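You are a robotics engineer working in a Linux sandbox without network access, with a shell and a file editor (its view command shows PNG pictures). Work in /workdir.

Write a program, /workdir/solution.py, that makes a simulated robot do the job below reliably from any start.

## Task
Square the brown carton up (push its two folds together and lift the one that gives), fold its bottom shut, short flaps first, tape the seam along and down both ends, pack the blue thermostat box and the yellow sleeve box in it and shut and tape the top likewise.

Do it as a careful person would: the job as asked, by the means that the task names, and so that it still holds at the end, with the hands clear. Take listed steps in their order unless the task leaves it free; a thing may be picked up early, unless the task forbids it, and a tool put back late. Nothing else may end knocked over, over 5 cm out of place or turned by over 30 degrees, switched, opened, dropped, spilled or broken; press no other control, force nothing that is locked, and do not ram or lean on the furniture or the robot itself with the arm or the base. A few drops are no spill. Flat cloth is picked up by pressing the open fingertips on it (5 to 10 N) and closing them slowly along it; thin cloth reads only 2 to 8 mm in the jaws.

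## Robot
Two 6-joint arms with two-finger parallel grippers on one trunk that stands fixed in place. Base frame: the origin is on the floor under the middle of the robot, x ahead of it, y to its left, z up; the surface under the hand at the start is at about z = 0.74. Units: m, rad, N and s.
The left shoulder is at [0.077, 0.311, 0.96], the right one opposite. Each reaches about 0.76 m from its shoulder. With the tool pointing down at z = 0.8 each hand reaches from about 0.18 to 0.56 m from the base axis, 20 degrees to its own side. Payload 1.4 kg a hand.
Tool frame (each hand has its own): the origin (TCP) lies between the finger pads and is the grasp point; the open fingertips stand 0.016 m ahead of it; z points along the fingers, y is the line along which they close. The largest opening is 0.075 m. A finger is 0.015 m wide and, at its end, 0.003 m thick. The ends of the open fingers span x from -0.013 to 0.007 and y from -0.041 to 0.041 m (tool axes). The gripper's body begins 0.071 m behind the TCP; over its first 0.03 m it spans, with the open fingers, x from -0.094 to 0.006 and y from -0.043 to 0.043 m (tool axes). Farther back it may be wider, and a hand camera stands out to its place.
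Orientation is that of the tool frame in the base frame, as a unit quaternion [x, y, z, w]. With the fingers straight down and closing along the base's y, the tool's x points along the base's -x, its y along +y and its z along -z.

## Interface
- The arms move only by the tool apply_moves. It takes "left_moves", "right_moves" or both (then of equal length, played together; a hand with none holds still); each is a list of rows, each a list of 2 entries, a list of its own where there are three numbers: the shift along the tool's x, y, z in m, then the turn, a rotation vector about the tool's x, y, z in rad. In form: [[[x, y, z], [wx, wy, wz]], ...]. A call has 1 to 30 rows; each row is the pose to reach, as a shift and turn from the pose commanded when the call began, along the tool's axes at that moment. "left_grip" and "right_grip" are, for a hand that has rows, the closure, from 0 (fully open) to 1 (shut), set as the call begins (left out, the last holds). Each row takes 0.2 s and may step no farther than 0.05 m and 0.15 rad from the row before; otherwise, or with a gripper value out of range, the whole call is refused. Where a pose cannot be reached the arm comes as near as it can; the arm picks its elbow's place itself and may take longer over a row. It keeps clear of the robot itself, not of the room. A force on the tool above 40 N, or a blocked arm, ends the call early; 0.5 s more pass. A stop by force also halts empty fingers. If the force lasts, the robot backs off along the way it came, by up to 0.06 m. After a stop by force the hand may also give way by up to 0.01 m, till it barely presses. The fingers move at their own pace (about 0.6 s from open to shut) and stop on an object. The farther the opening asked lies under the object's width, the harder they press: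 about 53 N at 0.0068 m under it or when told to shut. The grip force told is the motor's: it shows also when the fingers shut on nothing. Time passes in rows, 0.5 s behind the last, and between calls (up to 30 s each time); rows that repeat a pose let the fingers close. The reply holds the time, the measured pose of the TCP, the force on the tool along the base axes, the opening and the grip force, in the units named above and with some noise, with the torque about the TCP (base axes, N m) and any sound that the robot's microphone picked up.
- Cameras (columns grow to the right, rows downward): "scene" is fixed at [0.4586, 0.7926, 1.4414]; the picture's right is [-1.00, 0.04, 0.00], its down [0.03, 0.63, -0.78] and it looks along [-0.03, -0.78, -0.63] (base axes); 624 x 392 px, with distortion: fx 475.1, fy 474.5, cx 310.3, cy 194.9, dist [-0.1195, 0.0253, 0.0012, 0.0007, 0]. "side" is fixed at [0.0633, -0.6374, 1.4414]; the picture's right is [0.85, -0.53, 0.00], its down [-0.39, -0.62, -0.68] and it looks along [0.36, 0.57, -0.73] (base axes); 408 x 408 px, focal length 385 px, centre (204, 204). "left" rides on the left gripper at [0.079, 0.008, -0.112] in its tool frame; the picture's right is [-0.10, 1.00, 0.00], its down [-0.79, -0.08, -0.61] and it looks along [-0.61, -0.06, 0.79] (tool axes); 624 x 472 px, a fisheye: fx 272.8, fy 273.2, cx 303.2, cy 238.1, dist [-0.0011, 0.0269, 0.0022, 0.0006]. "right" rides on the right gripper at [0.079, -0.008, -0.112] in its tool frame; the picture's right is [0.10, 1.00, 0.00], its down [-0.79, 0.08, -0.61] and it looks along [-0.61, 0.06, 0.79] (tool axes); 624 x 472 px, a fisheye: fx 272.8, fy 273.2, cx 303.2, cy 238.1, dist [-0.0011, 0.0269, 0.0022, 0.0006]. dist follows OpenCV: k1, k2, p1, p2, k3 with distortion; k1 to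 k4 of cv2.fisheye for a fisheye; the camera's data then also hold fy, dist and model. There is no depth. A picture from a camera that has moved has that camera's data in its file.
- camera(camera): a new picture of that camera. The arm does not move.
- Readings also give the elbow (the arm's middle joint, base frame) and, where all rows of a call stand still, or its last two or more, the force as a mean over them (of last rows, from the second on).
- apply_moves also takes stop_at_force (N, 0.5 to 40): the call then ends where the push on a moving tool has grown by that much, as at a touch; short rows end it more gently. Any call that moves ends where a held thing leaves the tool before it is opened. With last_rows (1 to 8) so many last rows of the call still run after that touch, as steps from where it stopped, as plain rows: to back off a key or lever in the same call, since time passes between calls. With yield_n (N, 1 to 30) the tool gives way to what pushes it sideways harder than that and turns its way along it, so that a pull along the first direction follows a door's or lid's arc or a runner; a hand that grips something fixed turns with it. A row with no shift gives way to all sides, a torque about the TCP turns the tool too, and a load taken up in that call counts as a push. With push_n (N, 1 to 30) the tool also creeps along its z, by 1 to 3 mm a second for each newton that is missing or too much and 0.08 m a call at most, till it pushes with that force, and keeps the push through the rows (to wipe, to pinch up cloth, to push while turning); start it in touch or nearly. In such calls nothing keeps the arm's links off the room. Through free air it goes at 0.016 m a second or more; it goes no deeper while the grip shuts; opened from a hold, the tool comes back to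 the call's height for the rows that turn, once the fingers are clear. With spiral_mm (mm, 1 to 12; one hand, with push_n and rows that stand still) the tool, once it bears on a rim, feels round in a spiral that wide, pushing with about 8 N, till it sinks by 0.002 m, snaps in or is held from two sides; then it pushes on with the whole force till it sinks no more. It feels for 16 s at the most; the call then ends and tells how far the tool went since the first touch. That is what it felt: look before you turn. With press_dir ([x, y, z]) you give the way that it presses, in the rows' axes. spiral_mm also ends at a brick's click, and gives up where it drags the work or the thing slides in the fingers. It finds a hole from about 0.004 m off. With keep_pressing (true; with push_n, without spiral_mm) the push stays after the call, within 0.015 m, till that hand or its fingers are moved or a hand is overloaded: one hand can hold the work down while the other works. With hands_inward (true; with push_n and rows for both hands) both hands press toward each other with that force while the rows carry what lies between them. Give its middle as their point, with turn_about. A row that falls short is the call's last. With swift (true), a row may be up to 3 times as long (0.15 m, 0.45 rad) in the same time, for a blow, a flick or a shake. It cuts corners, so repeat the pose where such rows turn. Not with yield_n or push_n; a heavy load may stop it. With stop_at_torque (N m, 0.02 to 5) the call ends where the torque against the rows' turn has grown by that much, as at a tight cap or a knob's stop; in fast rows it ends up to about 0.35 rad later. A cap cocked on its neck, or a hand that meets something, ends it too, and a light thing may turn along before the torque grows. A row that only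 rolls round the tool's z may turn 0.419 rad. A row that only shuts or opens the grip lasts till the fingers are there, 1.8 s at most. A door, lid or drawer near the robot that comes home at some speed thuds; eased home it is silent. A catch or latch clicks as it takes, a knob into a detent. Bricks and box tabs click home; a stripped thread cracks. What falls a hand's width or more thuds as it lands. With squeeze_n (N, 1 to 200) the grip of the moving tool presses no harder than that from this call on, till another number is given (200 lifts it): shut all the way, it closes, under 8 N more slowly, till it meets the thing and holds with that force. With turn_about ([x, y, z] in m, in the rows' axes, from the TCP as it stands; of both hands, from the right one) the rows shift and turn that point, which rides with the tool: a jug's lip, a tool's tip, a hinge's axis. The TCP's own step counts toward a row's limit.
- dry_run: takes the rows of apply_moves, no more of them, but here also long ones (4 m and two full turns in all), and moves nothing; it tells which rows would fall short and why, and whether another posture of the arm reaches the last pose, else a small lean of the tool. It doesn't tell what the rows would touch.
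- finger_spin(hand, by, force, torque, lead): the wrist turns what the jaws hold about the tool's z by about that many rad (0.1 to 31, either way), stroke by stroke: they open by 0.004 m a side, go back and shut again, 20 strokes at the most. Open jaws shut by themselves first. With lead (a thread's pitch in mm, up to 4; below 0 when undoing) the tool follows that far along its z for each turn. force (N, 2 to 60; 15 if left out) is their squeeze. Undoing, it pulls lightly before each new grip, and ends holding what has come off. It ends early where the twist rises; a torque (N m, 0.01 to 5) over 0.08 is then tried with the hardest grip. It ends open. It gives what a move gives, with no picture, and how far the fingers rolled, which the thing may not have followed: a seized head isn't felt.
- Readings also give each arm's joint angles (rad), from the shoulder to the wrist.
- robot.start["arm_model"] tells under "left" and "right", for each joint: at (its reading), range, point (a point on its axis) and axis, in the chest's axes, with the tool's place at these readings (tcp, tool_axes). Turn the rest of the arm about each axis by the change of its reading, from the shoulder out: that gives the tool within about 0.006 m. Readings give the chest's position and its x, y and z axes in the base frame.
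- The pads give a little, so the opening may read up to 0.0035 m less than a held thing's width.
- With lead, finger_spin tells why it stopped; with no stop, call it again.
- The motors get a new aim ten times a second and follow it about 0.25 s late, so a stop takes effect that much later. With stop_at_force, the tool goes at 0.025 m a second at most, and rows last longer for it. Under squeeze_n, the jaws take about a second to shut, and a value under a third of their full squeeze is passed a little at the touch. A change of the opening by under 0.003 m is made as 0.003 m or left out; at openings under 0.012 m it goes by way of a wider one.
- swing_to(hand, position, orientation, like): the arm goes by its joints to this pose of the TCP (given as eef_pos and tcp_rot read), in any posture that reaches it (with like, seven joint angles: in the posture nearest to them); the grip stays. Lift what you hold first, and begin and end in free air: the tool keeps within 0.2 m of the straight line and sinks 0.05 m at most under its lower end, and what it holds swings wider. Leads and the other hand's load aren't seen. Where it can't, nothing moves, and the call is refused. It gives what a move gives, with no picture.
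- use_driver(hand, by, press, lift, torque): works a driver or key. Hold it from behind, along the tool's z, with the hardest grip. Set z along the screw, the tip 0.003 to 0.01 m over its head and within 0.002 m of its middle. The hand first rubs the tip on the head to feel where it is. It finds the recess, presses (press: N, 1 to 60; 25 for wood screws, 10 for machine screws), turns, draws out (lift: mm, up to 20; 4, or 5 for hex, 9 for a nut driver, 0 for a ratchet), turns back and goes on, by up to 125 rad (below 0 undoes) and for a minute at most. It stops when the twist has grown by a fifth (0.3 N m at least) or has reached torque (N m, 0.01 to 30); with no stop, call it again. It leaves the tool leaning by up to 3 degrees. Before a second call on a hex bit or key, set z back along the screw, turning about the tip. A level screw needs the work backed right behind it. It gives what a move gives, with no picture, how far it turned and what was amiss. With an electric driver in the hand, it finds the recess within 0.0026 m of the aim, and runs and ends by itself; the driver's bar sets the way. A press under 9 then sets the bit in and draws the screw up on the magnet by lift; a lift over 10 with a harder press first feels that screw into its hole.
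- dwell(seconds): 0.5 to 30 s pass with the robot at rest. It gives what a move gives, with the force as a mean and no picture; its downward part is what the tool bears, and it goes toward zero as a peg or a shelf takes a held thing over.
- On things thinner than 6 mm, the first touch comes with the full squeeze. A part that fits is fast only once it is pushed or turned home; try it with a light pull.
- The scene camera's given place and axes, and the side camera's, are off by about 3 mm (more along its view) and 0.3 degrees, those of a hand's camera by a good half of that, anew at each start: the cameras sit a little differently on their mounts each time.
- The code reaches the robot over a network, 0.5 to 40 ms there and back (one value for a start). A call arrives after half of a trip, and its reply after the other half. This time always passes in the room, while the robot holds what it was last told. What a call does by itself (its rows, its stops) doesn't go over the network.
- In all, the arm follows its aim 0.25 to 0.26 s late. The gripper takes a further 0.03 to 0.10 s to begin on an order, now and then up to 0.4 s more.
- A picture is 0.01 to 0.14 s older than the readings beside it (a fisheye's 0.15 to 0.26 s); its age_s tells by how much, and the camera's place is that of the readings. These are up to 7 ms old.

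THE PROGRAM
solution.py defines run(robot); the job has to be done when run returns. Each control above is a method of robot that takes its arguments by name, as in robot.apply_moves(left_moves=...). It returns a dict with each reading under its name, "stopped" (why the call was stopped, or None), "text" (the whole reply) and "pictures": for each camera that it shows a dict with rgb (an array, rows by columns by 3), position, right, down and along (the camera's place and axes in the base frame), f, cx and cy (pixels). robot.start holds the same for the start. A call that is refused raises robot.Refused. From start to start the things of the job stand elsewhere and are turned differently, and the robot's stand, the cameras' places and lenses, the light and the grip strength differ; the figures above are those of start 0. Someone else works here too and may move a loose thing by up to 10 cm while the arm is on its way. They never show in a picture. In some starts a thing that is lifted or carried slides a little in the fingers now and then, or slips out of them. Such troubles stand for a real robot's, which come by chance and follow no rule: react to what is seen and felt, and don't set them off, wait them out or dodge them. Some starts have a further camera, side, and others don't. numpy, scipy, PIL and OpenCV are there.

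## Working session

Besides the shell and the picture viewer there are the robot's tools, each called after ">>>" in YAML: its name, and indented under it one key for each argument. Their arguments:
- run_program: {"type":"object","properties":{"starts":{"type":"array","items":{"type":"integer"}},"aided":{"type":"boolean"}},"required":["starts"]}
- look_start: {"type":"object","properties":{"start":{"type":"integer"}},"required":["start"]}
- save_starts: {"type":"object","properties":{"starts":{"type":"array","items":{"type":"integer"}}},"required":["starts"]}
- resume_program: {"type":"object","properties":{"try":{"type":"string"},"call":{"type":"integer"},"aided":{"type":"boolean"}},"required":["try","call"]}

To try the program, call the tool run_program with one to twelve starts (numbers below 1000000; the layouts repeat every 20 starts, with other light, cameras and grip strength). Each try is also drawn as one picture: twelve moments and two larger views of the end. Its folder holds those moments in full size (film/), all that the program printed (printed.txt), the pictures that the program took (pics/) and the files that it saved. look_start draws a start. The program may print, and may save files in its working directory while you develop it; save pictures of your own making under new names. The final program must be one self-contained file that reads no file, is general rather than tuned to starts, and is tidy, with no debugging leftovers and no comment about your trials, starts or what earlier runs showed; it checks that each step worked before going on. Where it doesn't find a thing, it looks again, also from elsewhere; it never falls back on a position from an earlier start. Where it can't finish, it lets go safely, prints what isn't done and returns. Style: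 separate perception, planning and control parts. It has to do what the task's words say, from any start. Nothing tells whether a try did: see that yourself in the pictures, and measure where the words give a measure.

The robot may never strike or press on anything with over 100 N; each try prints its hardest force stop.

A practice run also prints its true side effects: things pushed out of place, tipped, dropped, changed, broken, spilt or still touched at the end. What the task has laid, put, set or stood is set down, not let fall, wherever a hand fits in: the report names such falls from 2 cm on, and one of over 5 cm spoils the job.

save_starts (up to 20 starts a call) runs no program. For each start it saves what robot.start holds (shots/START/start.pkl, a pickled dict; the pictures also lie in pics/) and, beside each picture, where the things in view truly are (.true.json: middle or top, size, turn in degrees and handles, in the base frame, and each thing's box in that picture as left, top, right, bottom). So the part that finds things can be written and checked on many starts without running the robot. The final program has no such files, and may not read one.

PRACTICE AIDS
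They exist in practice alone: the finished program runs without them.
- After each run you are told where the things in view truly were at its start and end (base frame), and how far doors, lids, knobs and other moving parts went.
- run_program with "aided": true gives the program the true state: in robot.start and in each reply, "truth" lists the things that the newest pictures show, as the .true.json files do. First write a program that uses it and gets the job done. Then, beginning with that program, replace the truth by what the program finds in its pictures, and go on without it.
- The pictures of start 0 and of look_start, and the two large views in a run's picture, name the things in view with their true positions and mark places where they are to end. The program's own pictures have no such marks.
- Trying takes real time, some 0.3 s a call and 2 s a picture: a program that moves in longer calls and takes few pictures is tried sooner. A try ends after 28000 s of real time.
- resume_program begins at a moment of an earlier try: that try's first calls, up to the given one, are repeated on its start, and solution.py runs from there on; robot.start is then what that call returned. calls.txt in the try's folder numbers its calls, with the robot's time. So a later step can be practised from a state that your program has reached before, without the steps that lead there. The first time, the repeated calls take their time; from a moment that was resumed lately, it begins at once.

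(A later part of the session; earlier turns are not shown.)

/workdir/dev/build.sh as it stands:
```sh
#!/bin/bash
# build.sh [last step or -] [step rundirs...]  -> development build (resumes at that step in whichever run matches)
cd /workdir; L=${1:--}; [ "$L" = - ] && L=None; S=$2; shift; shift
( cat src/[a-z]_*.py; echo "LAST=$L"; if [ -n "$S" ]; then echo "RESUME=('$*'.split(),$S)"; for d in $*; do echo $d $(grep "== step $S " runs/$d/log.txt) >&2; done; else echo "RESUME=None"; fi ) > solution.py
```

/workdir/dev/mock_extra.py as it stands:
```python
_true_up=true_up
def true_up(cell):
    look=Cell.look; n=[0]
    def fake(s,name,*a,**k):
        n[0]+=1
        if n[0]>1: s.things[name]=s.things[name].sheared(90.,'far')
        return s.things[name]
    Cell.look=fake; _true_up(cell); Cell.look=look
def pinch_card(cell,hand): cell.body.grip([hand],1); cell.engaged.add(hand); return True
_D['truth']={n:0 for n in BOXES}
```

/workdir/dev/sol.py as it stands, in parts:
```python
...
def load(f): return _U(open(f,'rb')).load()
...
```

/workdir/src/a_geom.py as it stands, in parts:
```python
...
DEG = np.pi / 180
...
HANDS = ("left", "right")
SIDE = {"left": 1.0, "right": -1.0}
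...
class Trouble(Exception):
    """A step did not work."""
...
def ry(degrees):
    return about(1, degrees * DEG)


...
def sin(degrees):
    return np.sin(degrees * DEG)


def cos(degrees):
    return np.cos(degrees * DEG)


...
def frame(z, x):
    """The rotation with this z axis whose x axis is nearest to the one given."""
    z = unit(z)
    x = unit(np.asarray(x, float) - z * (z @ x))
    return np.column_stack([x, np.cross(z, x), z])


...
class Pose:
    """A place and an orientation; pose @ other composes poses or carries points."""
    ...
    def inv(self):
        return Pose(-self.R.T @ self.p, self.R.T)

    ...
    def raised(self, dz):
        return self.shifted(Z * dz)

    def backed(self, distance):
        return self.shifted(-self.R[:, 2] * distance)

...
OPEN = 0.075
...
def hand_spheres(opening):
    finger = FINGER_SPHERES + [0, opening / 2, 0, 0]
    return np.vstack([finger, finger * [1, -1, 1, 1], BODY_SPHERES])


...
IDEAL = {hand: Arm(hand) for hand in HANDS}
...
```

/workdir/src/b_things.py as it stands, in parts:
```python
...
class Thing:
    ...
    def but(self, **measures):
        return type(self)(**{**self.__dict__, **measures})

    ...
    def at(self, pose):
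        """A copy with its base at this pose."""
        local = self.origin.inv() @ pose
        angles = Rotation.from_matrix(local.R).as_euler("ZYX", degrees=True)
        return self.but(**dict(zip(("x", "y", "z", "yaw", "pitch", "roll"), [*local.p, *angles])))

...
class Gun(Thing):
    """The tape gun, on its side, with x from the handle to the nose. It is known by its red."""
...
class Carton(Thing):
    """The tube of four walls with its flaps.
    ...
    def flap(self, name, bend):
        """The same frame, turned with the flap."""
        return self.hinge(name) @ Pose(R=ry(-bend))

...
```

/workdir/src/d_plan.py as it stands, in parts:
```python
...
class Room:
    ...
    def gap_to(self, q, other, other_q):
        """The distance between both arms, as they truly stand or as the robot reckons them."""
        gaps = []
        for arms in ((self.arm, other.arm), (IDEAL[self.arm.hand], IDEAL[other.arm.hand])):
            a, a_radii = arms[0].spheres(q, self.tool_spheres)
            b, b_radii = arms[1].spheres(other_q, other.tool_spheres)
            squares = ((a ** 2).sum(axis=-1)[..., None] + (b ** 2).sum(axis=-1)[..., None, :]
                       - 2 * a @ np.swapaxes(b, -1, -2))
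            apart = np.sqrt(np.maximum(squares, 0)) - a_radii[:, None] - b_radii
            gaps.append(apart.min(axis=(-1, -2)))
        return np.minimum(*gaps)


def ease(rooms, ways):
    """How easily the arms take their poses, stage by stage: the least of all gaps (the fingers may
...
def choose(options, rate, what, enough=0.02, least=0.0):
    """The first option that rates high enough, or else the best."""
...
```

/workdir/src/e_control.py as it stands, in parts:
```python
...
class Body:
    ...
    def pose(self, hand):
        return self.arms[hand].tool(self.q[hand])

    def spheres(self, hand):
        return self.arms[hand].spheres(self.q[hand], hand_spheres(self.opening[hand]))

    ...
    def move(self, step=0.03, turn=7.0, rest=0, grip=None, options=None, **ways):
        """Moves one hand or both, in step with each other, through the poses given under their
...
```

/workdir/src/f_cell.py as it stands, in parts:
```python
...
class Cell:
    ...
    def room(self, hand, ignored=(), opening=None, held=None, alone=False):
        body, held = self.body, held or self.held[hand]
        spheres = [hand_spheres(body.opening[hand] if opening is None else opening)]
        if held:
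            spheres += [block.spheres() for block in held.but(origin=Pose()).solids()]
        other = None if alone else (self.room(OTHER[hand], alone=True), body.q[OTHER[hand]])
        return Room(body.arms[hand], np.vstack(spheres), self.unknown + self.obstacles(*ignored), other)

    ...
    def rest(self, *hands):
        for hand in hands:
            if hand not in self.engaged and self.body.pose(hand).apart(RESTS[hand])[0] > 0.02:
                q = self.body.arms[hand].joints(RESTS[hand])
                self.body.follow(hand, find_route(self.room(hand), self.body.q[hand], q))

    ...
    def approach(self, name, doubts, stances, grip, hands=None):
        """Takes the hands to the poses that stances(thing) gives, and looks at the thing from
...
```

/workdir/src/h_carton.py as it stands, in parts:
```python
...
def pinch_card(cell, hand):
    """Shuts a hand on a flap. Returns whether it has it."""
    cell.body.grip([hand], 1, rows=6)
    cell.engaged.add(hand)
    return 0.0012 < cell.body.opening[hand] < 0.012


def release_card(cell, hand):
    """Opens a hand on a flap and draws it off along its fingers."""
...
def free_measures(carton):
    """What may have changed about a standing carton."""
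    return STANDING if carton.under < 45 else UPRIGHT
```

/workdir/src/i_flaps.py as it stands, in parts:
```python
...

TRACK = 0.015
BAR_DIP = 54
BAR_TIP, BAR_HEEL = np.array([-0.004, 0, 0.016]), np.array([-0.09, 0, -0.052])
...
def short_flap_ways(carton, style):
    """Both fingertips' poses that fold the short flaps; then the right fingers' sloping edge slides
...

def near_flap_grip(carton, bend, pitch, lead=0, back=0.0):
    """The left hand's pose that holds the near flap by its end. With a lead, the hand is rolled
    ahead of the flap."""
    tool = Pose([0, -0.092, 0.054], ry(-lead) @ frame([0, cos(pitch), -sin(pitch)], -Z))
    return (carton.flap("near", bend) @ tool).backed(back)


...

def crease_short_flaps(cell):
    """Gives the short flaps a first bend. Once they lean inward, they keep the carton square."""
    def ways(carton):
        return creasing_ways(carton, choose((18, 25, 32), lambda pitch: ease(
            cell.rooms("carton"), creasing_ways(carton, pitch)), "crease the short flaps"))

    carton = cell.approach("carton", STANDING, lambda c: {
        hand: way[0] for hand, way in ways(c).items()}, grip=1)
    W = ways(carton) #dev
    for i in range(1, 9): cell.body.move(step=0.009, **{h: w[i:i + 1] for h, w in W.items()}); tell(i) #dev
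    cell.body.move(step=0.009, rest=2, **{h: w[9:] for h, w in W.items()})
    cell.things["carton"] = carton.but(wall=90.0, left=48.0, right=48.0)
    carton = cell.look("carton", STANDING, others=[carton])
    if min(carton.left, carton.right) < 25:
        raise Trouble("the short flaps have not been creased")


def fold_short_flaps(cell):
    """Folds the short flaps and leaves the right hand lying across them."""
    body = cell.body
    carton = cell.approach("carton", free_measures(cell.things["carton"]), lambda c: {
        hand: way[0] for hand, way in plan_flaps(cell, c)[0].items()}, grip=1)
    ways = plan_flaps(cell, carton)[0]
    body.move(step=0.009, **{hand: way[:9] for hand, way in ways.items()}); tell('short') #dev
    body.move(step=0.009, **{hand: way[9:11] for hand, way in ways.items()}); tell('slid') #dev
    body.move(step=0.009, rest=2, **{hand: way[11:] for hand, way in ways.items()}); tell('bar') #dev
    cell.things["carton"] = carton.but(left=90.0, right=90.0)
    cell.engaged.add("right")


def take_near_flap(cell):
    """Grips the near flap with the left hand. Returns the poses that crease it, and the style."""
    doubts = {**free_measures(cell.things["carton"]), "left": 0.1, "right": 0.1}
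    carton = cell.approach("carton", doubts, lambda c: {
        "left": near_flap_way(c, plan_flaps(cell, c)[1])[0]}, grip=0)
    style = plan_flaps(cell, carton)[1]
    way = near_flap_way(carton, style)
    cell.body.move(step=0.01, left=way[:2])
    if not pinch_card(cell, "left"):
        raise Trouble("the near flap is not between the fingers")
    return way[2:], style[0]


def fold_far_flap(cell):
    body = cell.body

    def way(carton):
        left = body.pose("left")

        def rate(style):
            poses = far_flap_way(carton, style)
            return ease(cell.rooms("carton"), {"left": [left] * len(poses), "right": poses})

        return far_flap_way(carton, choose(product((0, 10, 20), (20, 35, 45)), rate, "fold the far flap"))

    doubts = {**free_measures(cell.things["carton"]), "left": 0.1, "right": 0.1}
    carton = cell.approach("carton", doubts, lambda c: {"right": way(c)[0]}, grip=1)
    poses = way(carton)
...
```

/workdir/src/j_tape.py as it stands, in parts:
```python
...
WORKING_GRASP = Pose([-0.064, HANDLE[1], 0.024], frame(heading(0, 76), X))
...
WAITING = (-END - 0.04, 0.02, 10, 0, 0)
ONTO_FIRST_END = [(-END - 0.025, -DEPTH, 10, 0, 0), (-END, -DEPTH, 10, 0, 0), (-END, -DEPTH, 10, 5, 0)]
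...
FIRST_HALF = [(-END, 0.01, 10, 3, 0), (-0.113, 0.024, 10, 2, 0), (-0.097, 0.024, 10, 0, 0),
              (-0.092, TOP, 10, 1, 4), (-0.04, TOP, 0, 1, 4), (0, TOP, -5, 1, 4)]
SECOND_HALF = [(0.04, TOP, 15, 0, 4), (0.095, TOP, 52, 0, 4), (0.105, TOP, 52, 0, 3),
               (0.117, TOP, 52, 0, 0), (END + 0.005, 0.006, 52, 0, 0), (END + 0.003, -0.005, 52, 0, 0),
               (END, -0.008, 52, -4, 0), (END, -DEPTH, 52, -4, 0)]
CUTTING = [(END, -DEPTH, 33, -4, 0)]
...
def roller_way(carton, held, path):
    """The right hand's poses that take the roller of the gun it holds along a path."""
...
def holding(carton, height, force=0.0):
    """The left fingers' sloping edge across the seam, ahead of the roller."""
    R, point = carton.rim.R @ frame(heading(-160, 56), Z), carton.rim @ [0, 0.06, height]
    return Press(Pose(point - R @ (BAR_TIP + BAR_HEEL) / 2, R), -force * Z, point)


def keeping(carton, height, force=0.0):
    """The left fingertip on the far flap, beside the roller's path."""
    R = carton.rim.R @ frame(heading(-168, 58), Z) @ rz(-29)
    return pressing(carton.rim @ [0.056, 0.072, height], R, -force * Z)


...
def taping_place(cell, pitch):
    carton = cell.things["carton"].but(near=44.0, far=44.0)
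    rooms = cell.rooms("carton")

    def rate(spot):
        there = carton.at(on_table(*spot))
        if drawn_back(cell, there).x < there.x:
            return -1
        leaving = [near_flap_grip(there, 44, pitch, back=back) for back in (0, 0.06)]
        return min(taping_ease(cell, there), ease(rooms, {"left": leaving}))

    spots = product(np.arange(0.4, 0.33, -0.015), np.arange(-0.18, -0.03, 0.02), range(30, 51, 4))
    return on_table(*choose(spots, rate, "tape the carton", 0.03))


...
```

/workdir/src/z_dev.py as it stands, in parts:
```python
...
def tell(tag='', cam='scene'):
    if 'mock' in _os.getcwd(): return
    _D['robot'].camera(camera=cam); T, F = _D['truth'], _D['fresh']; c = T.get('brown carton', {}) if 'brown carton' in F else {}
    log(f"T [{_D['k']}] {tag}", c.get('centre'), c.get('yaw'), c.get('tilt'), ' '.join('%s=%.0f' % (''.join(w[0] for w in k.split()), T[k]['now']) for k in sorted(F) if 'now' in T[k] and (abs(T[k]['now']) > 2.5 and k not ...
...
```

```bash
cd /workdir && python3 - <<'E'
s=open('src/i_flaps.py').read()
a=s.index('def near_flap_grip'); b=s.index('def crease_short_flaps')
s=s[:a]+'''def flap_grip(carton, hand, bend, pitch, lead=0, back=0.0):
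    """The pose in which a hand holds its long flap by the end. With a lead, the hand is rolled
    ahead of the flap."""
    R = ry(-lead) @ frame([0, cos(pitch), -sin(pitch)], -SIDE[hand] * Z)
    return (carton.flap(LONG_FLAP[hand], bend) @ Pose([0, -0.092, 0.054], R)).backed(back)


def long_flap_way(carton, hand, style):
    """Poses that take a long flap, crease it and bring it back to about where it will rest."""
    pitch, lead = style
    bend = getattr(carton, LONG_FLAP[hand])
    way = [flap_grip(carton, hand, bend, pitch, max(lead - bend, 0), back) for back in (0.05, 0)]
    return way + [flap_grip(carton, hand, max(b, bend), pitch) for b in (25, 38, 52, 66, 82, 62, CREASED)]


def long_flap_style(cell, carton, hand):
    shut, wide = cell.rooms("carton"), cell.rooms("carton", opening=OPEN)

    def rate(style):
        way = long_flap_way(carton, hand, style)
        return min(ease(wide, {hand: way[:2]}), ease(shut, {hand: way[2:]}))

    pitches = (20, 10, 30, 0) if hand == "left" else (30, 35, 25, 40, 20, 45)
    return choose(product(pitches, (0, 15, 22)), rate, f"fold the {LONG_FLAP[hand]} flap", 0.018)


def short_flap_style(cell, carton):
    rooms = cell.rooms("carton")
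    return choose(product((90, 96), (12, 0)), lambda style: ease(rooms, short_flap_ways(carton, style)),
                  "fold the short flaps", 0.015)


'''+s[b:]
a=s.index('def fold_short_flaps')
s=s[:a]+'''def fold_short_flaps(cell):
    """Folds the short flaps and leaves the right hand lying across them."""
    body = cell.body

    def plan(carton):
        return short_flap_ways(carton, short_flap_style(cell, carton))

    carton = cell.approach("carton", free_measures(cell.things["carton"]), lambda c: {
        hand: way[0] for hand, way in plan(c).items()}, grip=1)
    ways = plan(carton)
    body.move(step=0.009, rest=2, **ways)
    tell('bar') #dev
    cell.things["carton"] = carton.but(left=90.0, right=90.0)
    cell.engaged.add("right")


def take_long_flap(cell, hand):
    """Grips the hand's long flap. Returns the poses that crease it, and the hand's pitch."""
    doubts = {**free_measures(cell.things["carton"]), "left": 0.1, "right": 0.1}
    carton = cell.approach("carton", doubts, lambda c: {
        hand: long_flap_way(c, hand, long_flap_style(cell, c, hand))[0]}, grip=0)
    style = long_flap_style(cell, carton, hand)
    way = long_flap_way(carton, hand, style)
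    cell.body.move(step=0.01, **{hand: way[:2]})
    if not pinch_card(cell, hand):
        raise Trouble(f"the {LONG_FLAP[hand]} flap is not between the fingers")
    return way[2:], style[0]


def crease_long_flap(cell, hand, way):
    cell.body.move(step=0.01, turn=5, rest=4, **{hand: way[:-2]})
    tell('down') #dev
    cell.body.move(step=0.01, turn=5, **{hand: way[-2:]})
    cell.things["carton"] = cell.things["carton"].but(**{LONG_FLAP[hand]: CREASED})


def carry(cell, place, pitch):
    """Slides the carton to a place by its near flap, which the left hand holds."""
    carton = cell.things["carton"]
    goal = carton.at(place)
    start, end = (flap_grip(c, "left", CREASED, pitch) for c in (carton, goal))
    cell.body.move(step=0.012, turn=3, rest=3, left=[start.raised(0.004), end.raised(0.004), end])
    cell.things["carton"] = goal


def fold_flaps(cell):
    """Folds the short flaps, creases the long ones over them, and brings the carton to where its
    seam can be taped."""
    body = cell.body
    fold_short_flaps(cell)
    way, pitch = take_long_flap(cell, "left")
    body.move(step=0.01, turn=5, left=way[:2], rest=2)
    bar = body.pose("right")
    body.move(step=0.015, right=[bar.raised(0.02), bar.backed(0.12).raised(0.02)])
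    cell.engaged.discard("right")
    crease_long_flap(cell, "left", way[2:])
    crease_long_flap(cell, "right", take_long_flap(cell, "right")[0])
    release_card(cell, "right")
    tell('far up') #dev
    cell.rest("right")
    carry(cell, taping_place(cell, pitch), pitch)
    release_card(cell, "left")
    tell('carried') #dev
'''
s=s.replace('TRACK = 0.015\n','LONG_FLAP = {"left": "near", "right": "far"}\nCREASED = 44.0\nTRACK = 0.015\n')
s=s.replace('''    W = ways(carton) #dev
    for i in range(1, 9): cell.body.move(step=0.009, **{h: w[i:i + 1] for h, w in W.items()}); tell(i) #dev
    cell.body.move(step=0.009, rest=2, **{h: w[9:] for h, w in W.items()})
''','''    cell.body.move(step=0.009, rest=2, **ways(carton))
''')
open('src/i_flaps.py','w').write(s)
s=open('src/j_tape.py').read()
s=s.replace('near_flap_grip(there, 44, pitch, back=back)','flap_grip(there, "left", CREASED, pitch, back=back)').replace('near=44.0, far=44.0','near=CREASED, far=CREASED')
open('src/j_tape.py','w').write(s)
E
dev/build.sh -; dev/sp <<'E'
c=load('/workdir/runs/054_start19/step9.pkl')[0]
print([ (h,np.round(c.body.arms[h].offsets/DEG,1)) for h in HANDS])
def parts(cell,carton):
    held = Gun(origin=Pose()).at(WORKING_GRASP.inv())
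    rooms = {"left": cell.room("left", ["carton"], 0.0, alone=True),
             "right": cell.room("right", ["carton"], 0.022, held, alone=True)}
    first = roller_way(carton, held, [WAITING, ONTO_FIRST_END[0], FIRST_HALF[-1]])
    last = roller_way(carton, held, [*SECOND_HALF[:2], SECOND_HALF[4], SECOND_HALF[-1], *CUTTING])
    left = [holding(carton, 0.075)] + [holding(carton, 0)] * 2 + [keeping(carton, 0)] * len(last)
    why(rooms, {"left": left, "right": first + last}); print(ease(rooms, {"left": left, "right": first + last}))
for pl in ((.35,-.1,38),(.38,-.04,48),(.4,-.08,46),(.34,-.18,38)):
    print(pl); parts(c,Carton(x=pl[0],y=pl[1],yaw=pl[2],near=44,far=44,left=90,right=90))
print(c.things['tape gun'].__dict__)
E
```

```text
[('left', array([-0.2, -0.3, -0.2, -2.9, -0.3,  0.5])), ('right', array([-0.2, -0.2,  0.7,  4.2,  1.2, -2.4]))]
(0.35, -0.1, 38)
left: margin 0.22 (pose 3 joint 3) shelf 0.104 (p3 s0) table 0.203 (p1 s24) blocks 0.169 (p3 s31)
right: margin 0.34 (pose 5 joint 4) shelf 0.059 (p6 s100) table 0.129 (p6 s108) blocks 0.163 (p6 s99)
arms 0.011 (2, 36, 99)
-0.008949430693088477
(0.38, -0.04, 48)
left: margin 0.20 (pose 3 joint 5) shelf 0.107 (p3 s0) table 0.202 (p1 s24) blocks 0.146 (p3 s31)
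right: margin 0.52 (pose 5 joint 4) shelf 0.070 (p6 s100) table 0.130 (p6 s108) blocks 0.130 (p6 s103)
arms 0.011 (2, 36, 99)
-0.013047760235599056
(0.4, -0.08, 46)
left: margin 0.16 (pose 3 joint 5) shelf 0.103 (p3 s0) table 0.203 (p1 s24) blocks 0.159 (p3 s31)
right: margin 0.55 (pose 5 joint 4) shelf 0.091 (p6 s100) table 0.130 (p6 s108) blocks 0.158 (p6 s99)
arms 0.011 (2, 36, 99)
-0.008814595806201676
(0.34, -0.18, 38)
left: margin 0.04 (pose 3 joint 5) shelf 0.099 (p0 s0) table 0.204 (p1 s24) blocks 0.220 (p3 s24)
right: margin 0.28 (pose 5 joint 4) shelf 0.050 (p6 s100) table 0.128 (p6 s108) blocks 0.192 (p1 s110)
arms 0.012 (2, 36, 99)
0.002450122709918831
{'x': 0.5113568998029513, 'y': -0.5713918053403134, 'yaw': 18.15860192576391}
```

```bash
cd /workdir && grep -n "def tape" -A48 dev/exp25.py | cut -c1-260 | head -90
```

```text
(no output)
```

```bash
cd /workdir && grep -n "live from" dev/exp21.py; sed -n '/live from 111/,$p' dev/exp21.py | cut -c1-330 | tail -62
```

```text
25:    # live from 35
47:    # live from 49
60:    # live from 74
67:    # live from 79
98:    # live from 111
142:    # live from 153
146:    # live from 159
164:    # live from 188
    gr=grip_in_gun(-0.062,0,True); az=90+np.arctan2(Y[1,0],Y[0,0])/D
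    corr=[np.zeros(3),np.zeros(3)]
    def G(y,z,lean,F=(0,0,0)):
        Q=rv(corr[1])@gun_R(az,lean); P=gun_hand(W(0,y,z)+corr[0],Q,gr)
        return loaded('right',P,(np.array([0,0,5.]),P[0]+Q@[0.08,0.017,0]),(Y@np.array(F,float),W(0,y,z)+corr[0]))
    def gun_true(lean):
        t=b.truth['red tape gun']; c=np.array(t['centre']); d=c-np.array(t['handles'][0]); Q=gun_R(az,lean)
        for _ in range(3): Q=rv(np.cross(unit(Q@[.0933,.017,0]),unit(d)))@Q
        ro=c+Q@[.1415,-.05,0]; log('  roller',Y.T@(ro-C),'tilt',logR(Q@gun_R(az,lean).T)/D); return ro,Q
    J('right',G(-0.16,0.05,10))
    RH=frame(dirv(-115,47),[0,0,1])
    def bar(s): return np.array([-.013,0,.016])+s*np.array([-.681,0,-.732])
    def hold(z,F,x=0,y=0.06,s=0.05):
        P=(W(x,y,z)-RH@bar(s),RH); return loaded('left',P,(np.array([0,0,-F]),W(x,y,z)))
    b.go('left',up(b.cmd['left'],0.08)); b.go('left',*jway('left',b.cmd['left'],hold(0.09,0)),hold(0.075,0),grip=1); b.cam('left')
    for _ in range(2):
        b.cam('scene'); ro,Q=gun_true(10)
        if not fake(): corr[0]+=W(0,-0.16,0.05)-ro; corr[1]+=logR(gun_R(az,10)@Q.T)
        b.go('right',G(-0.16,0.05,10))
    b.cam('scene'); gun_true(10); log(corr)
    for z,F in ((0.05,2),(0.035,6),(0.02,10),(0.004,14)):
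        b.go('left',hold(z,F),step=0.008); st(z,'side'); pm,Rm=pose(b.last,'left'); log('  tip',Y.T@(pm+Rm@bar(.05)-C),logR(Rm@RH.T)/D)
    b.cam('left'); b.cam('scene')
    # live from 153
    for el in (52,57):
        RH=frame(dirv(-115,el),[0,0,1])
        b.go('left',hold(0.004,14),step=0.008,turn=0.04); st(el,'side'); pm,Rm=pose(b.last,'left'); log('  tip',Y.T@(pm+Rm@bar(.05)-C),logR(Rm@RH.T)/D); b.cam('scene')
    # live from 159
    Ch,Yh=C,Y
    def hold(z,F,x=0,y=0.06,s=0.05):
        at=Ch+Yh@[x,y,z]; return loaded('left',(at-RH@bar(s),RH),(np.array([0,0,-F]),at))
    if not fake(): C,Y,W=carton(zr)
    b.go('right',G(-0.16,-0.045,10),G(-0.13,-0.045,10),step=0.02); b.cam('scene'); gun_true(10); b.cam('left')
    def tp(tag,lean):
        b.cam('scene',tag); gun_true(lean); b.tell(tag)
    b.go('right',G(-0.1195,-0.045,10),G(-0.1195,-0.045,10,(0,5,0)),step=0.005,hold=3); tp('wall',10)
    b.go('right',G(-0.1195,-0.005,10,(0,5,0)),step=0.005); tp('up',10)
    b.go('right',G(-0.1195,0.010,10,(0,3,0)),G(-0.113,0.024,10,(0,2,0)),G(-0.095,0.024,10),G(-0.09,0.015,10,(0,1,-4)),step=0.005); tp('down',10)
    b.go('right',G(-0.04,0.015,0,(0,1,-4)),G(-0.0,0.015,-10,(0,1,-4)),step=0.008); tp('top',-10); b.cam('left')
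    b.go('left',hold(0.004,0),hold(0.025,0),hold(0.025,0,0.05,0.065,0),hold(0.004,0,0.05,0.065,0),hold(0.004,10,0.05,0.065,0),step=0.015); tp('keep',-10); b.cam('left')
    b.go('right',G(0.05,0.015,15,(0,0,-4)),G(0.095,0.015,42,(0,0,-4)),step=0.008,turn=0.05); tp('end',42); b.cam('left')
    b.go('right',G(0.105,0.015,42,(0,0,-3)),G(0.116,0.014,42),G(0.124,0.006,42),G(0.122,-0.005,42),step=0.004); tp('round',42); b.cam('side')
    b.go('right',G(0.1195,-0.008,42,(0,-4,0)),step=0.004); tp('wall',42)
    b.go('right',G(0.1195,-0.05,42,(0,-4,0)),step=0.005); tp('down',42); b.cam('side')
    b.go('right',G(0.1195,-.05,36,(0,-4,0)),step=0.004,turn=0.04); tp('cut',36)
    # live from 188
    b.go('right',G(0.14,-.04,33),step=0.01)
    b.go('left',hold(0.004,0,0.05,0.065,0),hold(0.05,0,0.07,0.08,0),step=0.015); b.go('right',G(0.14,.04,20),G(0.05,.05,10),G(-0.16,.05,10),step=0.02)
    p,R=park; J('right',(p+[0,0,0.2],R)); b.go('right',(p+[0,0,0.03],R),step=0.02); b.go('right',(p+[0,0,0.01],R),step=0.005); b.grip('right',0); b.go('right',(p+[0,0,0.15],R)); b.cam('right'); log(b.truth['red tape gun'])
    b.go('left',hold(0.05,0,0.07,0.2,0)); J('left',view_pose('left',W(0,0.27,0.03),W(0,0.105,-0.03))); b.cam('left'); b.cam('scene')
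    C,Y,W=carton(zr)
    if fake(): C,Y=np.array([.405,-.124,zr]),rz(39*D)
    def sq(h,c,yaw,psi,F,out=0,g=40,upc=1,dz=0,yy=0):
        s=SG[h]; Q=rz(yaw*D)@ry(-psi*D); R=rz(yy*D)@Q@frame([0,s*np.cos(g*D),-np.sin(g*D)],[0,0,upc]); n=rz(yaw*D)@[0,s,0]
        at=np.array(c)-n*(0.105+0.004+out); return loaded(h,tip(at,R),(n*F,at))
    def drag(h,c,yaw,F,out=0):
        return sq(h,c,yaw,0,F,out,35,-1) if h=='left' else sq(h,c,yaw,35,F,out,55,1)
    c0=C+[0,0,-0.05]; y0=np.arctan2(Y[1,0],Y[0,0])/D; c1=np.array([.385,-0.0,c0[2]])
    b.both(*[jway(h,b.cmd[h],drag(h,c0,y0,0,0.04)) for h in SG],1,1); b.cam('left'); b.cam('right')
    b.both(*[[drag(h,c0,y0,0,0.005),drag(h,c0,y0,4)] for h in SG],step=0.006); st('squeeze','scene')
    b.play({h:[drag(h,c0+(c1-c0)*f,y0*(1-f),4) for f in np.linspace(0,1,16)] for h in SG}); st('dragged','scene')
    b.both(*[[drag(h,c1,0,0,0.04)] for h in SG],step=0.008); st('off','scene')
```

```bash
cd /workdir && python3 - <<'E'
s=open('src/d_plan.py').read()
s=s.replace('''        """The distance between both arms, as they truly stand or as the robot reckons them."""
        gaps = []
        for arms in ((self.arm, other.arm), (IDEAL[self.arm.hand], IDEAL[other.arm.hand])):
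            a, a_radii = arms[0].spheres(q, self.tool_spheres)
            b, b_radii = arms[1].spheres(other_q, other.tool_spheres)
''','''        """The distance between both arms, as they truly stand with what they hold, or as the robot
        reckons them."""
        gaps, ideal = [], (IDEAL[self.arm.hand], IDEAL[other.arm.hand])
        for arms, count in (((self.arm, other.arm), None), (ideal, len(hand_spheres(0)))):
            a, a_radii = arms[0].spheres(q, self.tool_spheres[:count])
            b, b_radii = arms[1].spheres(other_q, other.tool_spheres[:count])
''')
open('src/d_plan.py','w').write(s)
s=open('src/j_tape.py').read()
s=s.replace("[WAITING, ONTO_FIRST_END[0], FIRST_HALF[-1]]","[WAITING, ONTO_FIRST_END[0], FIRST_HALF[-2]]")
open('src/j_tape.py','w').write(s)
E
cat >> dev/mock_extra.py <<'E'
E
dev/build.sh -; time OMP_NUM_THREADS=1 python3 dev/mock3.py all; grep -h '!!' /tmp/mock/*/log.txt | sort | uniq -c; for i in 4 12 19; do grep 'choose' /tmp/mock/$i/log.txt | uniq | grep -v 'move the\|slide' | tr '\n' ';' | cut -c1-1500; echo; done
```

```text
start 0 185 calls 582 s robot 19 s cpu {'margin': (0.01, 91), 'fixed': (0.022, 154, 'left'), 'arms': (0.007, 85)}
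start 1 201 calls 614 s robot 19 s cpu {'margin': (0.01, 98), 'fixed': (0.022, 161, 'left'), 'arms': (0.007, 92)}
start 3 201 calls 617 s robot 17 s cpu {'margin': (0.0, 98), 'fixed': (0.022, 161, 'left'), 'arms': (0.007, 92)}
start 2 185 calls 594 s robot 18 s cpu {'margin': (0.0, 91), 'fixed': (0.022, 154, 'left'), 'arms': (0.007, 85)}
failed in fold_flaps Trouble('the arms have no room to tape the carton')
start 4 157 calls 463 s robot 14 s cpu {'margin': (0.01, 98), 'fixed': (0.005, 18, 'left'), 'arms': (0.007, 92)}
start 5 184 calls 582 s robot 17 s cpu {'margin': (0.01, 43), 'fixed': (0.017, 16, 'left'), 'arms': (0.007, 86)}
failed in tape_seam Trouble("a pose is out of the right arm's reach")
start 7 78 calls 211 s robot 7 s cpu {'margin': (0.05, 12), 'fixed': (0.032, 42, 'right'), 'arms': (0.039, 59)}
start 6 201 calls 614 s robot 17 s cpu {'margin': (0.01, 98), 'fixed': (0.017, 16, 'left'), 'arms': (0.007, 92)}
start 8 210 calls 641 s robot 17 s cpu {'margin': (0.01, 107), 'fixed': (0.022, 170, 'left'), 'arms': (0.007, 101)}
start 9 201 calls 617 s robot 16 s cpu {'margin': (0.0, 98), 'fixed': (0.022, 161, 'left'), 'arms': (0.007, 92)}
start 10 185 calls 584 s robot 18 s cpu {'margin': (0.01, 91), 'fixed': (0.022, 154, 'left'), 'arms': (0.007, 85)}
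start 11 199 calls 610 s robot 17 s cpu {'margin': (0.01, 98), 'fixed': (0.022, 161, 'left'), 'arms': (0.007, 92)}
failed in tape_seam Trouble("a pose is out of the left arm's reach")
start 12 181 calls 560 s robot 21 s cpu {'margin': (0.05, 98), 'fixed': (0.009, 172, 'right'), 'arms': (0.007, 92)}
start 13 183 calls 577 s robot 18 s cpu {'margin': (0.01, 43), 'fixed': (0.022, 154, 'left'), 'arms': (0.007, 85)}
failed in tape_seam Trouble("a pose is out of the right arm's reach")
start 14 69 calls 195 s robot 6 s cpu {'margin': (0.13, 66), 'fixed': (0.017, 16, 'left'), 'arms': (0.021, 18)}
start 15 201 calls 616 s robot 15 s cpu {'margin': (0.01, 98), 'fixed': (0.022, 161, 'left'), 'arms': (0.007, 92)}
start 16 201 calls 623 s robot 14 s cpu {'margin': (0.01, 98), 'fixed': (0.022, 161, 'left'), 'arms': (0.007, 92)}
start 17 210 calls 642 s robot 16 s cpu {'margin': (0.0, 107), 'fixed': (0.022, 170, 'left'), 'arms': (0.007, 101)}
start 18 185 calls 586 s robot 17 s cpu {'margin': (0.0, 91), 'fixed': (0.022, 154, 'left'), 'arms': (0.007, 85)}
start 19 201 calls 618 s robot 16 s cpu {'margin': (0.01, 98), 'fixed': (0.022, 161, 'left'), 'arms': (0.007, 92)}
      1 !! Trouble("a pose is out of the left arm's reach") 
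      2 !! Trouble("a pose is out of the right arm's reach") 
      1 !! Trouble('the arms have no room to tape the carton') 
choose stand the carton up  0.008;choose square the carton (-80, 35) 0.041;choose crease the short flaps  0.02;choose fold the short flaps (90, 12) 0.018;choose fold the near flap (20, 0) 0.019;choose fold the far flap (30, 22) 0.021;choose tape the carton (0.33999999999999997, -0.12000000000000002, 34) 0.022;choose turn the tape gun (0.36, -0.58, 35) 0.033;choose turn the carton over  0.022;choose turn the carton over  0.026;choose turn the carton over  0.022;choose turn the carton over  0.026;choose stand the carton up  0.03;choose take the yellow sleeve box (180, 0, 0, 0) 0.036;choose take the blue thermostat box (0, 0, 0, 0) 0.036;choose fold the short flaps (90, 12) 0.019;choose fold the near flap (30, 0) 0.006;choose fold the far flap (30, 22) 0.01;

choose stand the carton up  0.022;choose square the carton (-80, 35) 0.041;choose crease the short flaps  0.02;choose fold the short flaps (90, 12) 0.018;choose fold the near flap (20, 0) 0.019;choose fold the far flap (30, 22) 0.021;choose tape the carton (0.355, -0.10000000000000003, 38) 0.022;choose turn the tape gun (0.45000000000000007, -0.58, 35) 0.033;choose turn the carton over  0.023;choose turn the carton over  0.02;choose turn the carton over  0.023;choose turn the carton over  0.02;choose stand the carton up  0.031;choose take the yellow sleeve box (0, 0, 0, 0) 0.036;choose take the blue thermostat box (180, 0, 0, 0) 0.036;choose fold the short flaps (90, 12) 0.019;choose fold the near flap (30, 0) 0.006;choose fold the far flap (25, 22) 0.016;choose tape the carton (0.37, -0.16, 30) 0.016;

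choose stand the carton up  0.032;choose square the carton (-80, 35) 0.041;choose crease the short flaps  0.02;choose fold the short flaps (90, 12) 0.018;choose fold the near flap (20, 0) 0.019;choose fold the far flap (30, 22) 0.021;choose tape the carton (0.4, -0.08000000000000004, 42) 0.023;choose turn the tape gun (0.4800000000000001, -0.58, 35) 0.033;choose turn the carton over  0.025;choose turn the carton over  0.012;choose turn the carton over  0.025;choose turn the carton over  0.012;choose stand the carton up  0.031;choose take the yellow sleeve box (0, 0, 0, 0) 0.036;choose take the blue thermostat box (0, 0, 0, 0) 0.036;choose fold the short flaps (90, 12) 0.019;choose fold the near flap (30, 0) 0.006;choose fold the far flap (25, 15) 0.016;choose tape the carton (0.4, -0.10000000000000003, 38) 0.023;

real	2m46.196s
user	4m29.783s
sys	0m43.058s
```

```bash
cd /workdir && dev/build.sh 10 8 054_start19; ls runs | tail -5
```

```text
050_start12
051_start19
052_start19
053_start19
054_start19054_start19 == step 8 fold_flaps at call 158 t=221 real=33
```

>>> resume_program:
  try: "054_start19"
  call: 158
  aided: true

```text
start 19: the program ran to its end; ended at 368 s after 86 calls; force stops 0; side effects: carton front bottom is still touched; tape gun is still touched; carton back bottom is still touched; picture: runs/055_start19/film.png
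truly, at the start (base frame, m): brown carton middle [0.4, -0.152, 0.742], turned -87.0 degrees; blue thermostat box middle [0.406, 0.105, 0.76], turned -89.0 degrees; brown carton inside top [0.356, -0.154, 0.818], turned -87.0 degrees; yellow sleeve box middle [0.52, 0.207, 0.76], turned -124.0 degrees; brown carton left bottom flap middle [0.314, -0.127, 0.748], turned to 0.0 degrees (shut 90.0, open 0.0); brown carton front bottom flap middle [0.312, -0.157, 0.742], turned to 0.0 degrees (shut 90.0, open 0.0); brown carton left wall middle [0.399, -0.122, 0.748], turned to 2.0 degrees (shut 90.0, open 0.0); brown carton back bottom flap middle [0.32, -0.306, 0.751], turned to 0.0 degrees (shut 90.0, open 0.0); brown carton left top flap middle [0.484, -0.118, 0.748], turned to 0.0 degrees (shut 90.0, open 0.0); brown carton back wall middle [0.408, -0.302, 0.751], turned to 178.0 degrees (shut 90.0, open 0.0); brown carton front top flap middle [0.489, -0.147, 0.742], turned to 0.0 degrees (shut 90.0, open 0.0); brown carton right bottom flap middle [0.325, -0.336, 0.744], turned to -0.0 degrees (shut 90.0, open 0.0); brown carton right wall middle [0.41, -0.332, 0.744], turned to 2.0 degrees (shut 90.0, open 0.0); brown carton back top flap middle [0.497, -0.297, 0.751], turned to 0.0 degrees (shut 90.0, open 0.0)
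truly, at the end (base frame, m): brown carton middle [0.308, -0.129, 0.866], turned -49.0 degrees; blue thermostat box middle [0.338, 0.203, 0.76], turned 0.0 degrees; brown carton inside top [0.366, -0.078, 0.911], turned -49.0 degrees; yellow sleeve box middle [0.504, 0.204, 0.76], turned -180.0 degrees; brown carton front bottom flap middle [0.337, -0.104, 0.92], turned to 85.9 degrees (shut 90.0, open 0.0); brown carton left bottom flap middle [0.322, -0.027, 0.913], turned to 90.0 degrees (shut 90.0, open 0.0); red tape gun middle [0.444, -0.157, 1.076], turned 15.0 degrees; brown carton back bottom flap middle [0.396, -0.053, 0.917], turned to 90.3 degrees (shut 90.0, open 0.0); brown carton left wall middle [0.297, 0.002, 0.866], turned to 89.6 degrees (shut 90.0, open 0.0); brown carton right bottom flap middle [0.412, -0.13, 0.913], turned to 90.0 degrees (shut 90.0, open 0.0); brown carton back wall middle [0.425, -0.029, 0.866], turned to 90.4 degrees (shut 90.0, open 0.0); brown carton front top flap middle [0.309, -0.128, 0.778], turned to 2.7 degrees (shut 90.0, open 0.0); brown carton right wall middle [0.437, -0.159, 0.866], turned to 89.6 degrees (shut 90.0, open 0.0); brown carton left top flap middle [0.296, 0.003, 0.781], turned to -1.4 degrees (shut 90.0, open 0.0); brown carton back top flap middle [0.421, -0.032, 0.777], turned to 7.0 degrees (shut 90.0, open 0.0); brown carton right top flap middle [0.436, -0.159, 0.781], turned to 1.0 degrees (shut 90.0, open 0.0)
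truly, parts that move: brown carton left bottom flap turns from 90 (shut) to 0 (open) degrees: 0 at the start, 0 to 107.9 on the way, 90 at the end; brown carton front bottom flap turns from 90 (shut) to 0 (open) degrees: 0 at the start, -3.2 to 85.9 on the way, 85.9 at the end; brown carton left wall turns from 90 (shut) to 0 (open) degrees: 2 at the start, 2 to 89.7 on the way, 89.6 at the end; brown carton back bottom flap turns from 90 (shut) to 0 (open) degrees: 0 at the start, -3.5 to 90.3 on the way, 90.3 at the end; brown carton left top flap turns from 90 (shut) to 0 (open) degrees: 0 at the start, -1.4 to 0 on the way, -1.4 at the end; brown carton back wall turns from 90 (shut) to 0 (open) degrees: 178 at the start, 90.3 to 178 on the way, 90.4 at the end; brown carton front top flap turns from 90 (shut) to 0 (open) degrees: 0 at the start, -0.7 to 2.8 on the way, 2.7 at the end; brown carton right bottom flap turns from 90 (shut) to 0 (open) degrees: -0 at the start, -1.5 to 103.7 on the way, 90 at the end
failed in tape_seam Trouble('the tape does not catch on the carton')
```

```bash
cd /workdir && W=200 dev/lg 055_start19 8 | grep -v 'choose fold' | tail -75
```

```text
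== step 8 fold_flaps at call 159 t=0 real=23
 [160] t=225 l [0.342 0.007 0.979] e[ 1. -0. -2.] 0.7d F[ 4. -2.  2.] w0.000
 [161] t=230 r [ 0.384 -0.174  0.981] e[ 1. -2. -1.] 0.9d F[-4.  1. -2.] w0.000
# [164] fit1 carton q=0.86 sc36/36 le115/136 ri118/142 x=0.346 y=-0.085 yaw=12 wall=87 sway=0 near=-2 left=55 far=-3 right=53 sd2.0  n[0 1 0] f[ 1 -1 -1] l[ 1  0 -1] r[-1  0 -1] | lbf=54 lw=87 rbf=52
 [165] t=237 l [0.346 0.001 0.926] e[ 12. -13.   9.] 4.7d F[ 3. -3.  3.] w0.000 r [ 0.353 -0.051  0.923] e[ 3.  2. 10.] 1.8d F[-2. -3. 14.] w0.000
 [166] t=240 l [0.329 0.074 0.974] e[ 1. -2. -1.] 0.4d F[ 3. -2.  1.] w0.000 r [ 0.349 -0.044  0.918] e[ 1. -1.  4.] 0.7d F[-1. -3.  8.] w0.000
T [167] bar [0.268, -0.078, 0.866] -82.0 90 btf=3 lbf=99 lw=87 rbf=100 rw=87
 [168] t=245 l [0.243 0.04  0.987] e[ 1.  0. -1.] 0.7d F[ 4. -1.  1.] w0.075
# [170] fit2 carton q=0.92 sc44/48 le81/88 x=0.346 y=-0.071 yaw=12 wall=86 sway=-0 near=1 left=90 far=-2 right=90 sd3.7  n[ 2 -5 -1] f[0 3 0] l[-7 -2 -1] r[ 9  0 -1] | lbf=99 lw=87 rbf=100
 [171] t=248 l [0.249 0.009 0.968] e[-2.  2. -2.] 0.6d F[-3.  3. -0.] w0.075
 [172] t=250 l [0.248 0.007 0.968] e[-2.  0. -1.] 0.9d F[-2.  1. -0.] w0.003
 [173] t=252 l [0.28  0.014 0.958] e[-1. -0.  0.] 1.8d F[-3. -1.  0.] w0.003
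 [174] t=255 r [ 0.367 -0.109  1.039] e[ 0. -1. -0.] 0.3d F[-4. -0. -3.] w0.000
 [175] t=258 l [0.301 0.019 0.927] e[-2.  0.  3.] 2.1d F[-1. -1.  5.] w0.003
T [176] down [0.267, -0.079, 0.867] -80.0 90 btf=3 fbf=79 lbf=89 lw=87 rbf=88 rw=87
 [177] t=260 l [0.286 0.015 0.955] e[ 0. -0.  1.] 0.6d F[ 5. -2. -1.] w0.003
 [178] t=264 r [ 0.442 -0.191  0.997] e[ 0. -1. -1.] 0.6d F[-4.  1. -0.] w0.075
# [180] fit3 carton q=0.82 sc30/30 ri106/136 x=0.345 y=-0.068 yaw=11 wall=88 sway=2 near=42 left=90 far=-2 right=90 sd2.9  n[-1 -2  1] f[ 0 -1 -4] l[ 0 -1 -2] r[-1 -1 -2] | fbf=43 lbf=89 lw=87 rbf=84
 [181] t=266 r [ 0.445 -0.146  0.965] e[ 1. -2. -2.] 0.5d F[ 6. -2.  0.] w0.075
 [182] t=268 r [ 0.442 -0.145  0.967] e[-2. -1. -1.] 2.0d F[ 0. -2.  0.] w0.003
 [183] t=272 r [ 0.391 -0.155  0.925] e[ 2. -0.  2.] 0.8d F[ 2. -1.  6.] w0.003
T [184] down [0.268, -0.08, 0.867] -79.0 90 bbf=80 fbf=43 ftf=3 lbf=89 lw=89 rbf=89 rw=89
 [185] t=274 r [ 0.405 -0.152  0.954] e[ 0. -1.  1.] 0.7d F[-5.  2. -1.] w0.003
 [186] t=276 r [ 0.406 -0.152  0.954] e[ 0. -0. -0.] 0.2d F[-3.  2. -0.] w0.029
 [187] t=278 r [ 0.392 -0.205  0.977] e[ 0.  0. -3.] 0.5d F[-2.  3.  0.] w0.029
T [188] far up [0.267, -0.08, 0.867] -79.0 90 bbf=40 fbf=43 lbf=88 lw=89 rbf=87 rw=89
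 [189] t=281 r [ 0.272 -0.472  0.998] e[ 2. -2. -2.] 0.5d F[-0.  0. -2.] w0.029
choose tape the carton (0.37, -0.08000000000000004, 42) 0.022
 [190] t=287 l [ 0.281 -0.035  0.957] e[-0. -1.  1.] 0.9d F[-1. -1.  3.] w0.003
 [191] t=288 l [ 0.28  -0.036  0.955] e[-1. -1. -1.] 0.2d F[0. 1. 1.] w0.029
 [192] t=290 l [0.255 0.016 0.972] e[ 1. -1.  1.] 0.5d F[ 2. -4. -1.] w0.029
T [193] carried [0.309, -0.128, 0.866] -49.0 90 bbf=40 fbf=40 lbf=87 lw=89 rbf=87 rw=89
== step 9 tape_seam at call 193 t=290 real=133
# [195] fit4 tape g q=0.89 sc16/17 ri8/10 x=0.516 y=-0.571 yaw=17 sd4.9 err [1. 1. 0.] yaw 0.3 tilt 0 handle [1. 1. 0.]
 [196] t=295 r [ 0.515 -0.588  0.965] e[-0.  2. -3.] 0.6d F[ 4. -4.  2.] w0.029
# [199] fit5 tape g q=0.95 ri49/52 sc16/17 si10/10 x=0.515 y=-0.572 yaw=17 sd2.9 err [-0.  0.  0.] yaw -0.0 tilt 0 handle [-0.  1.  0.]
choose turn the tape gun (0.4800000000000001, -0.58, 35) 0.039
 [200] t=297 r [ 0.427 -0.616  0.828] e[0. 1. 0.] 0.3d F[0. 0. 3.] w0.075
# [202] fit6 tape g q=0.81 sc4/4 ri54/68 x=0.512 y=-0.573 yaw=17 sd2.5 err [-3. -1.  0.] yaw -0.1 tilt 0 handle [-3. -1.  0.]
 [203] t=300 r [ 0.455 -0.607  0.767] e[-1.  2.  1.] 0.3d F[-3.  3.  2.] w0.075
 [204] t=302 r [ 0.456 -0.608  0.767] e[-1.  0.  0.] 0.4d F[ 2. -2. -0.] w0.022
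 [205] t=305 r [ 0.441 -0.634  0.791] e[-7. -4. -5.] 3.0d F[-7. 10. -4.] w0.022
# [206] fit7 tape g q=0.67 ri31/46 x=-0.044 y=0.017 z=0.055 yaw=181 pitch=-29 roll=181 sd1.5 err [-3. -2.  0.] yaw -0.8 tilt 1 handle [-4. -1.  1.]
 [207] t=307 r [ 0.441 -0.635  0.779] e[-8. -4. -4.] 3.2d F[ 0.  0. -2.] w0.022
 [208] t=308 r [ 0.435 -0.632  0.768] e[-1. -1.  0.] 0.5d F[ 5. -7.  4.] w0.022
 [209] t=310 r [ 0.435 -0.632  0.768] e[-1. -1.  0.] 0.5d F[ 1. -0.  1.] w0.075
 [210] t=312 r [ 0.407 -0.65   0.826] e[-2. -1. -3.] 0.3d F[ 4. -6. -0.] w0.075
# [212] fit8 tape g q=0.85 sc2/2 ri56/66 x=0.480 y=-0.582 yaw=35 sd2.6 err [-1. -2.  0.] yaw -0.1 tilt 0 handle [-2. -1.  0.]
# [214] fit9 tape g q=0.85 sc2/2 ri56/66 x=0.480 y=-0.582 yaw=35 sd2.6 err [-1. -2.  0.] yaw -0.1 tilt 0 handle [-2. -1.  0.]
 [215] t=318 r [ 0.352 -0.128  1.028] e[-1.  5.  2.] 0.5d F[3. 1. 2.] w0.075
 [217] t=324 r [ 0.295 -0.441  1.002] e[0. 2. 1.] 0.6d F[ 0.  2. -1.] w0.075
 [218] t=326 r [ 0.271 -0.471  1.001] e[ 1. -2.  1.] 0.5d F[-1.  1.  0.] w0.075
 [219] t=332 l [ 0.312 -0.076  1.015] e[ 1. -1.  2.] 0.6d F[-5.  3. -2.] w0.000
# [222] fit10 carton q=0.92 sc22/23 le87/98 ri26/26 x=0.366 y=-0.079 yaw=41 wall=89 sway=1 near=39 left=90 far=39 right=90 sd2.4  n[-1  1  1] f[-1  1 -2] l[ 0  1 -1] r[ 0  1 -1] | bbf=40 fbf=40 lbf=87
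 [223] t=337 l [ 0.297 -0.078  0.926] e[ -2. -23.  38.] 10.1d F[-4.  2. 31.] w0.000
# [226] fit11 carton q=0.82 sc24/25 le86/115 ri26/26 x=0.365 y=-0.075 yaw=41 wall=90 sway=1 near=90 left=90 far=90 right=90 sd2.3  n[0 3 1] f[-2  5 -2] l[ 0  3 -1] r[ 0  4 -1] | bbf=90 btf=7 fbf=86 lb
 [227] t=342 r [ 0.423 -0.642  0.831] e[-1. -1. -1.] 0.4d F[-4.  6.  1.] w0.075
# [229] fit12 tape g q=0.92 sc0/0 ri72/78 x=0.479 y=-0.581 yaw=35 sd2.4 err [-2. -1.  0.] yaw -0.0 tilt 0 handle [-3. -1.  0.]
 [230] t=344 r [ 0.435 -0.633  0.764] e[-1. -1.  0.] 0.3d F[-4.  5.  2.] w0.075
 [231] t=346 r [ 0.436 -0.633  0.764] e[-0. -1.  0.] 0.2d F[ 2. -4.  2.] w0.022
 [232] t=348 r [ 0.439 -0.632  0.831] e[ -7.  -3. -12.] 4.0d F[ 0. -0. -6.] w0.022
 [233] t=356 r [ 0.538 -0.316  1.062] e[ -4.  -2. -12.] 3.2d F[ 4. -1. -4.] w0.022
 [234] t=359 r [ 0.478 -0.188  1.159] e[ -2.  -1. -21.] 5.9d F[ 4. -0. -2.] w0.022
# [235] fit13 tape g q=1.00 ri50/50 x=0.062 y=-0.017 z=0.046 yaw=-1 pitch=-10 roll=180 sd1.5 err [ 9.  2. -6.] yaw -25.6 tilt 93 handle [15.  7. -6.]
 [236] t=361 r [ 0.461 -0.185  1.085] e[ -3.  -1. -21.] 5.6d F[ 2. -1. -0.] w0.022
T [237] (-0.1456, -0.06, 10, 0, 0) [0.308, -0.129, 0.866] -49.0 90 bbf=90 btf=7 fbf=86 ftf=3 lbf=90 lw=90 rbf=90 rw=90
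   roller [  14. -149.  -39.] tilt [-1.2 -6.8  2.5] carton [-1. -3.  0.]
 [238] t=365 r [ 0.441 -0.163  1.082] e[ 14. -18.  -4.] 8.4d F[ 2. -3. -0.] w0.022
T [239] (-0.1206, -0.06, 10, 5, 0) [0.308, -0.129, 0.866] -49.0 90 bbf=90 btf=7 fbf=86 ftf=3 lbf=90 lw=90 rbf=90 rw=90
   roller [  12. -124.  -41.] tilt [-1.6 -6.4  2.4] carton [-1. -3.  0.]
 [240] t=368 r [ 0.432 -0.146  1.138] e[ 4. -2. -5.] 1.3d F[ 3.  1. -6.] w0.022
T [241] (-0.1206, -0.005, 10, 5, 0) [0.308, -0.129, 0.866] -49.0 90 bbf=90 btf=7 fbf=86 ftf=3 lbf=90 lw=90 rbf=90 rw=90
   roller [ 23. -76.  16.] tilt [ 5.1 -8.9  3.3] carton [-1. -3.  0.]
!! Trouble('the tape does not catch on the carton') 
```

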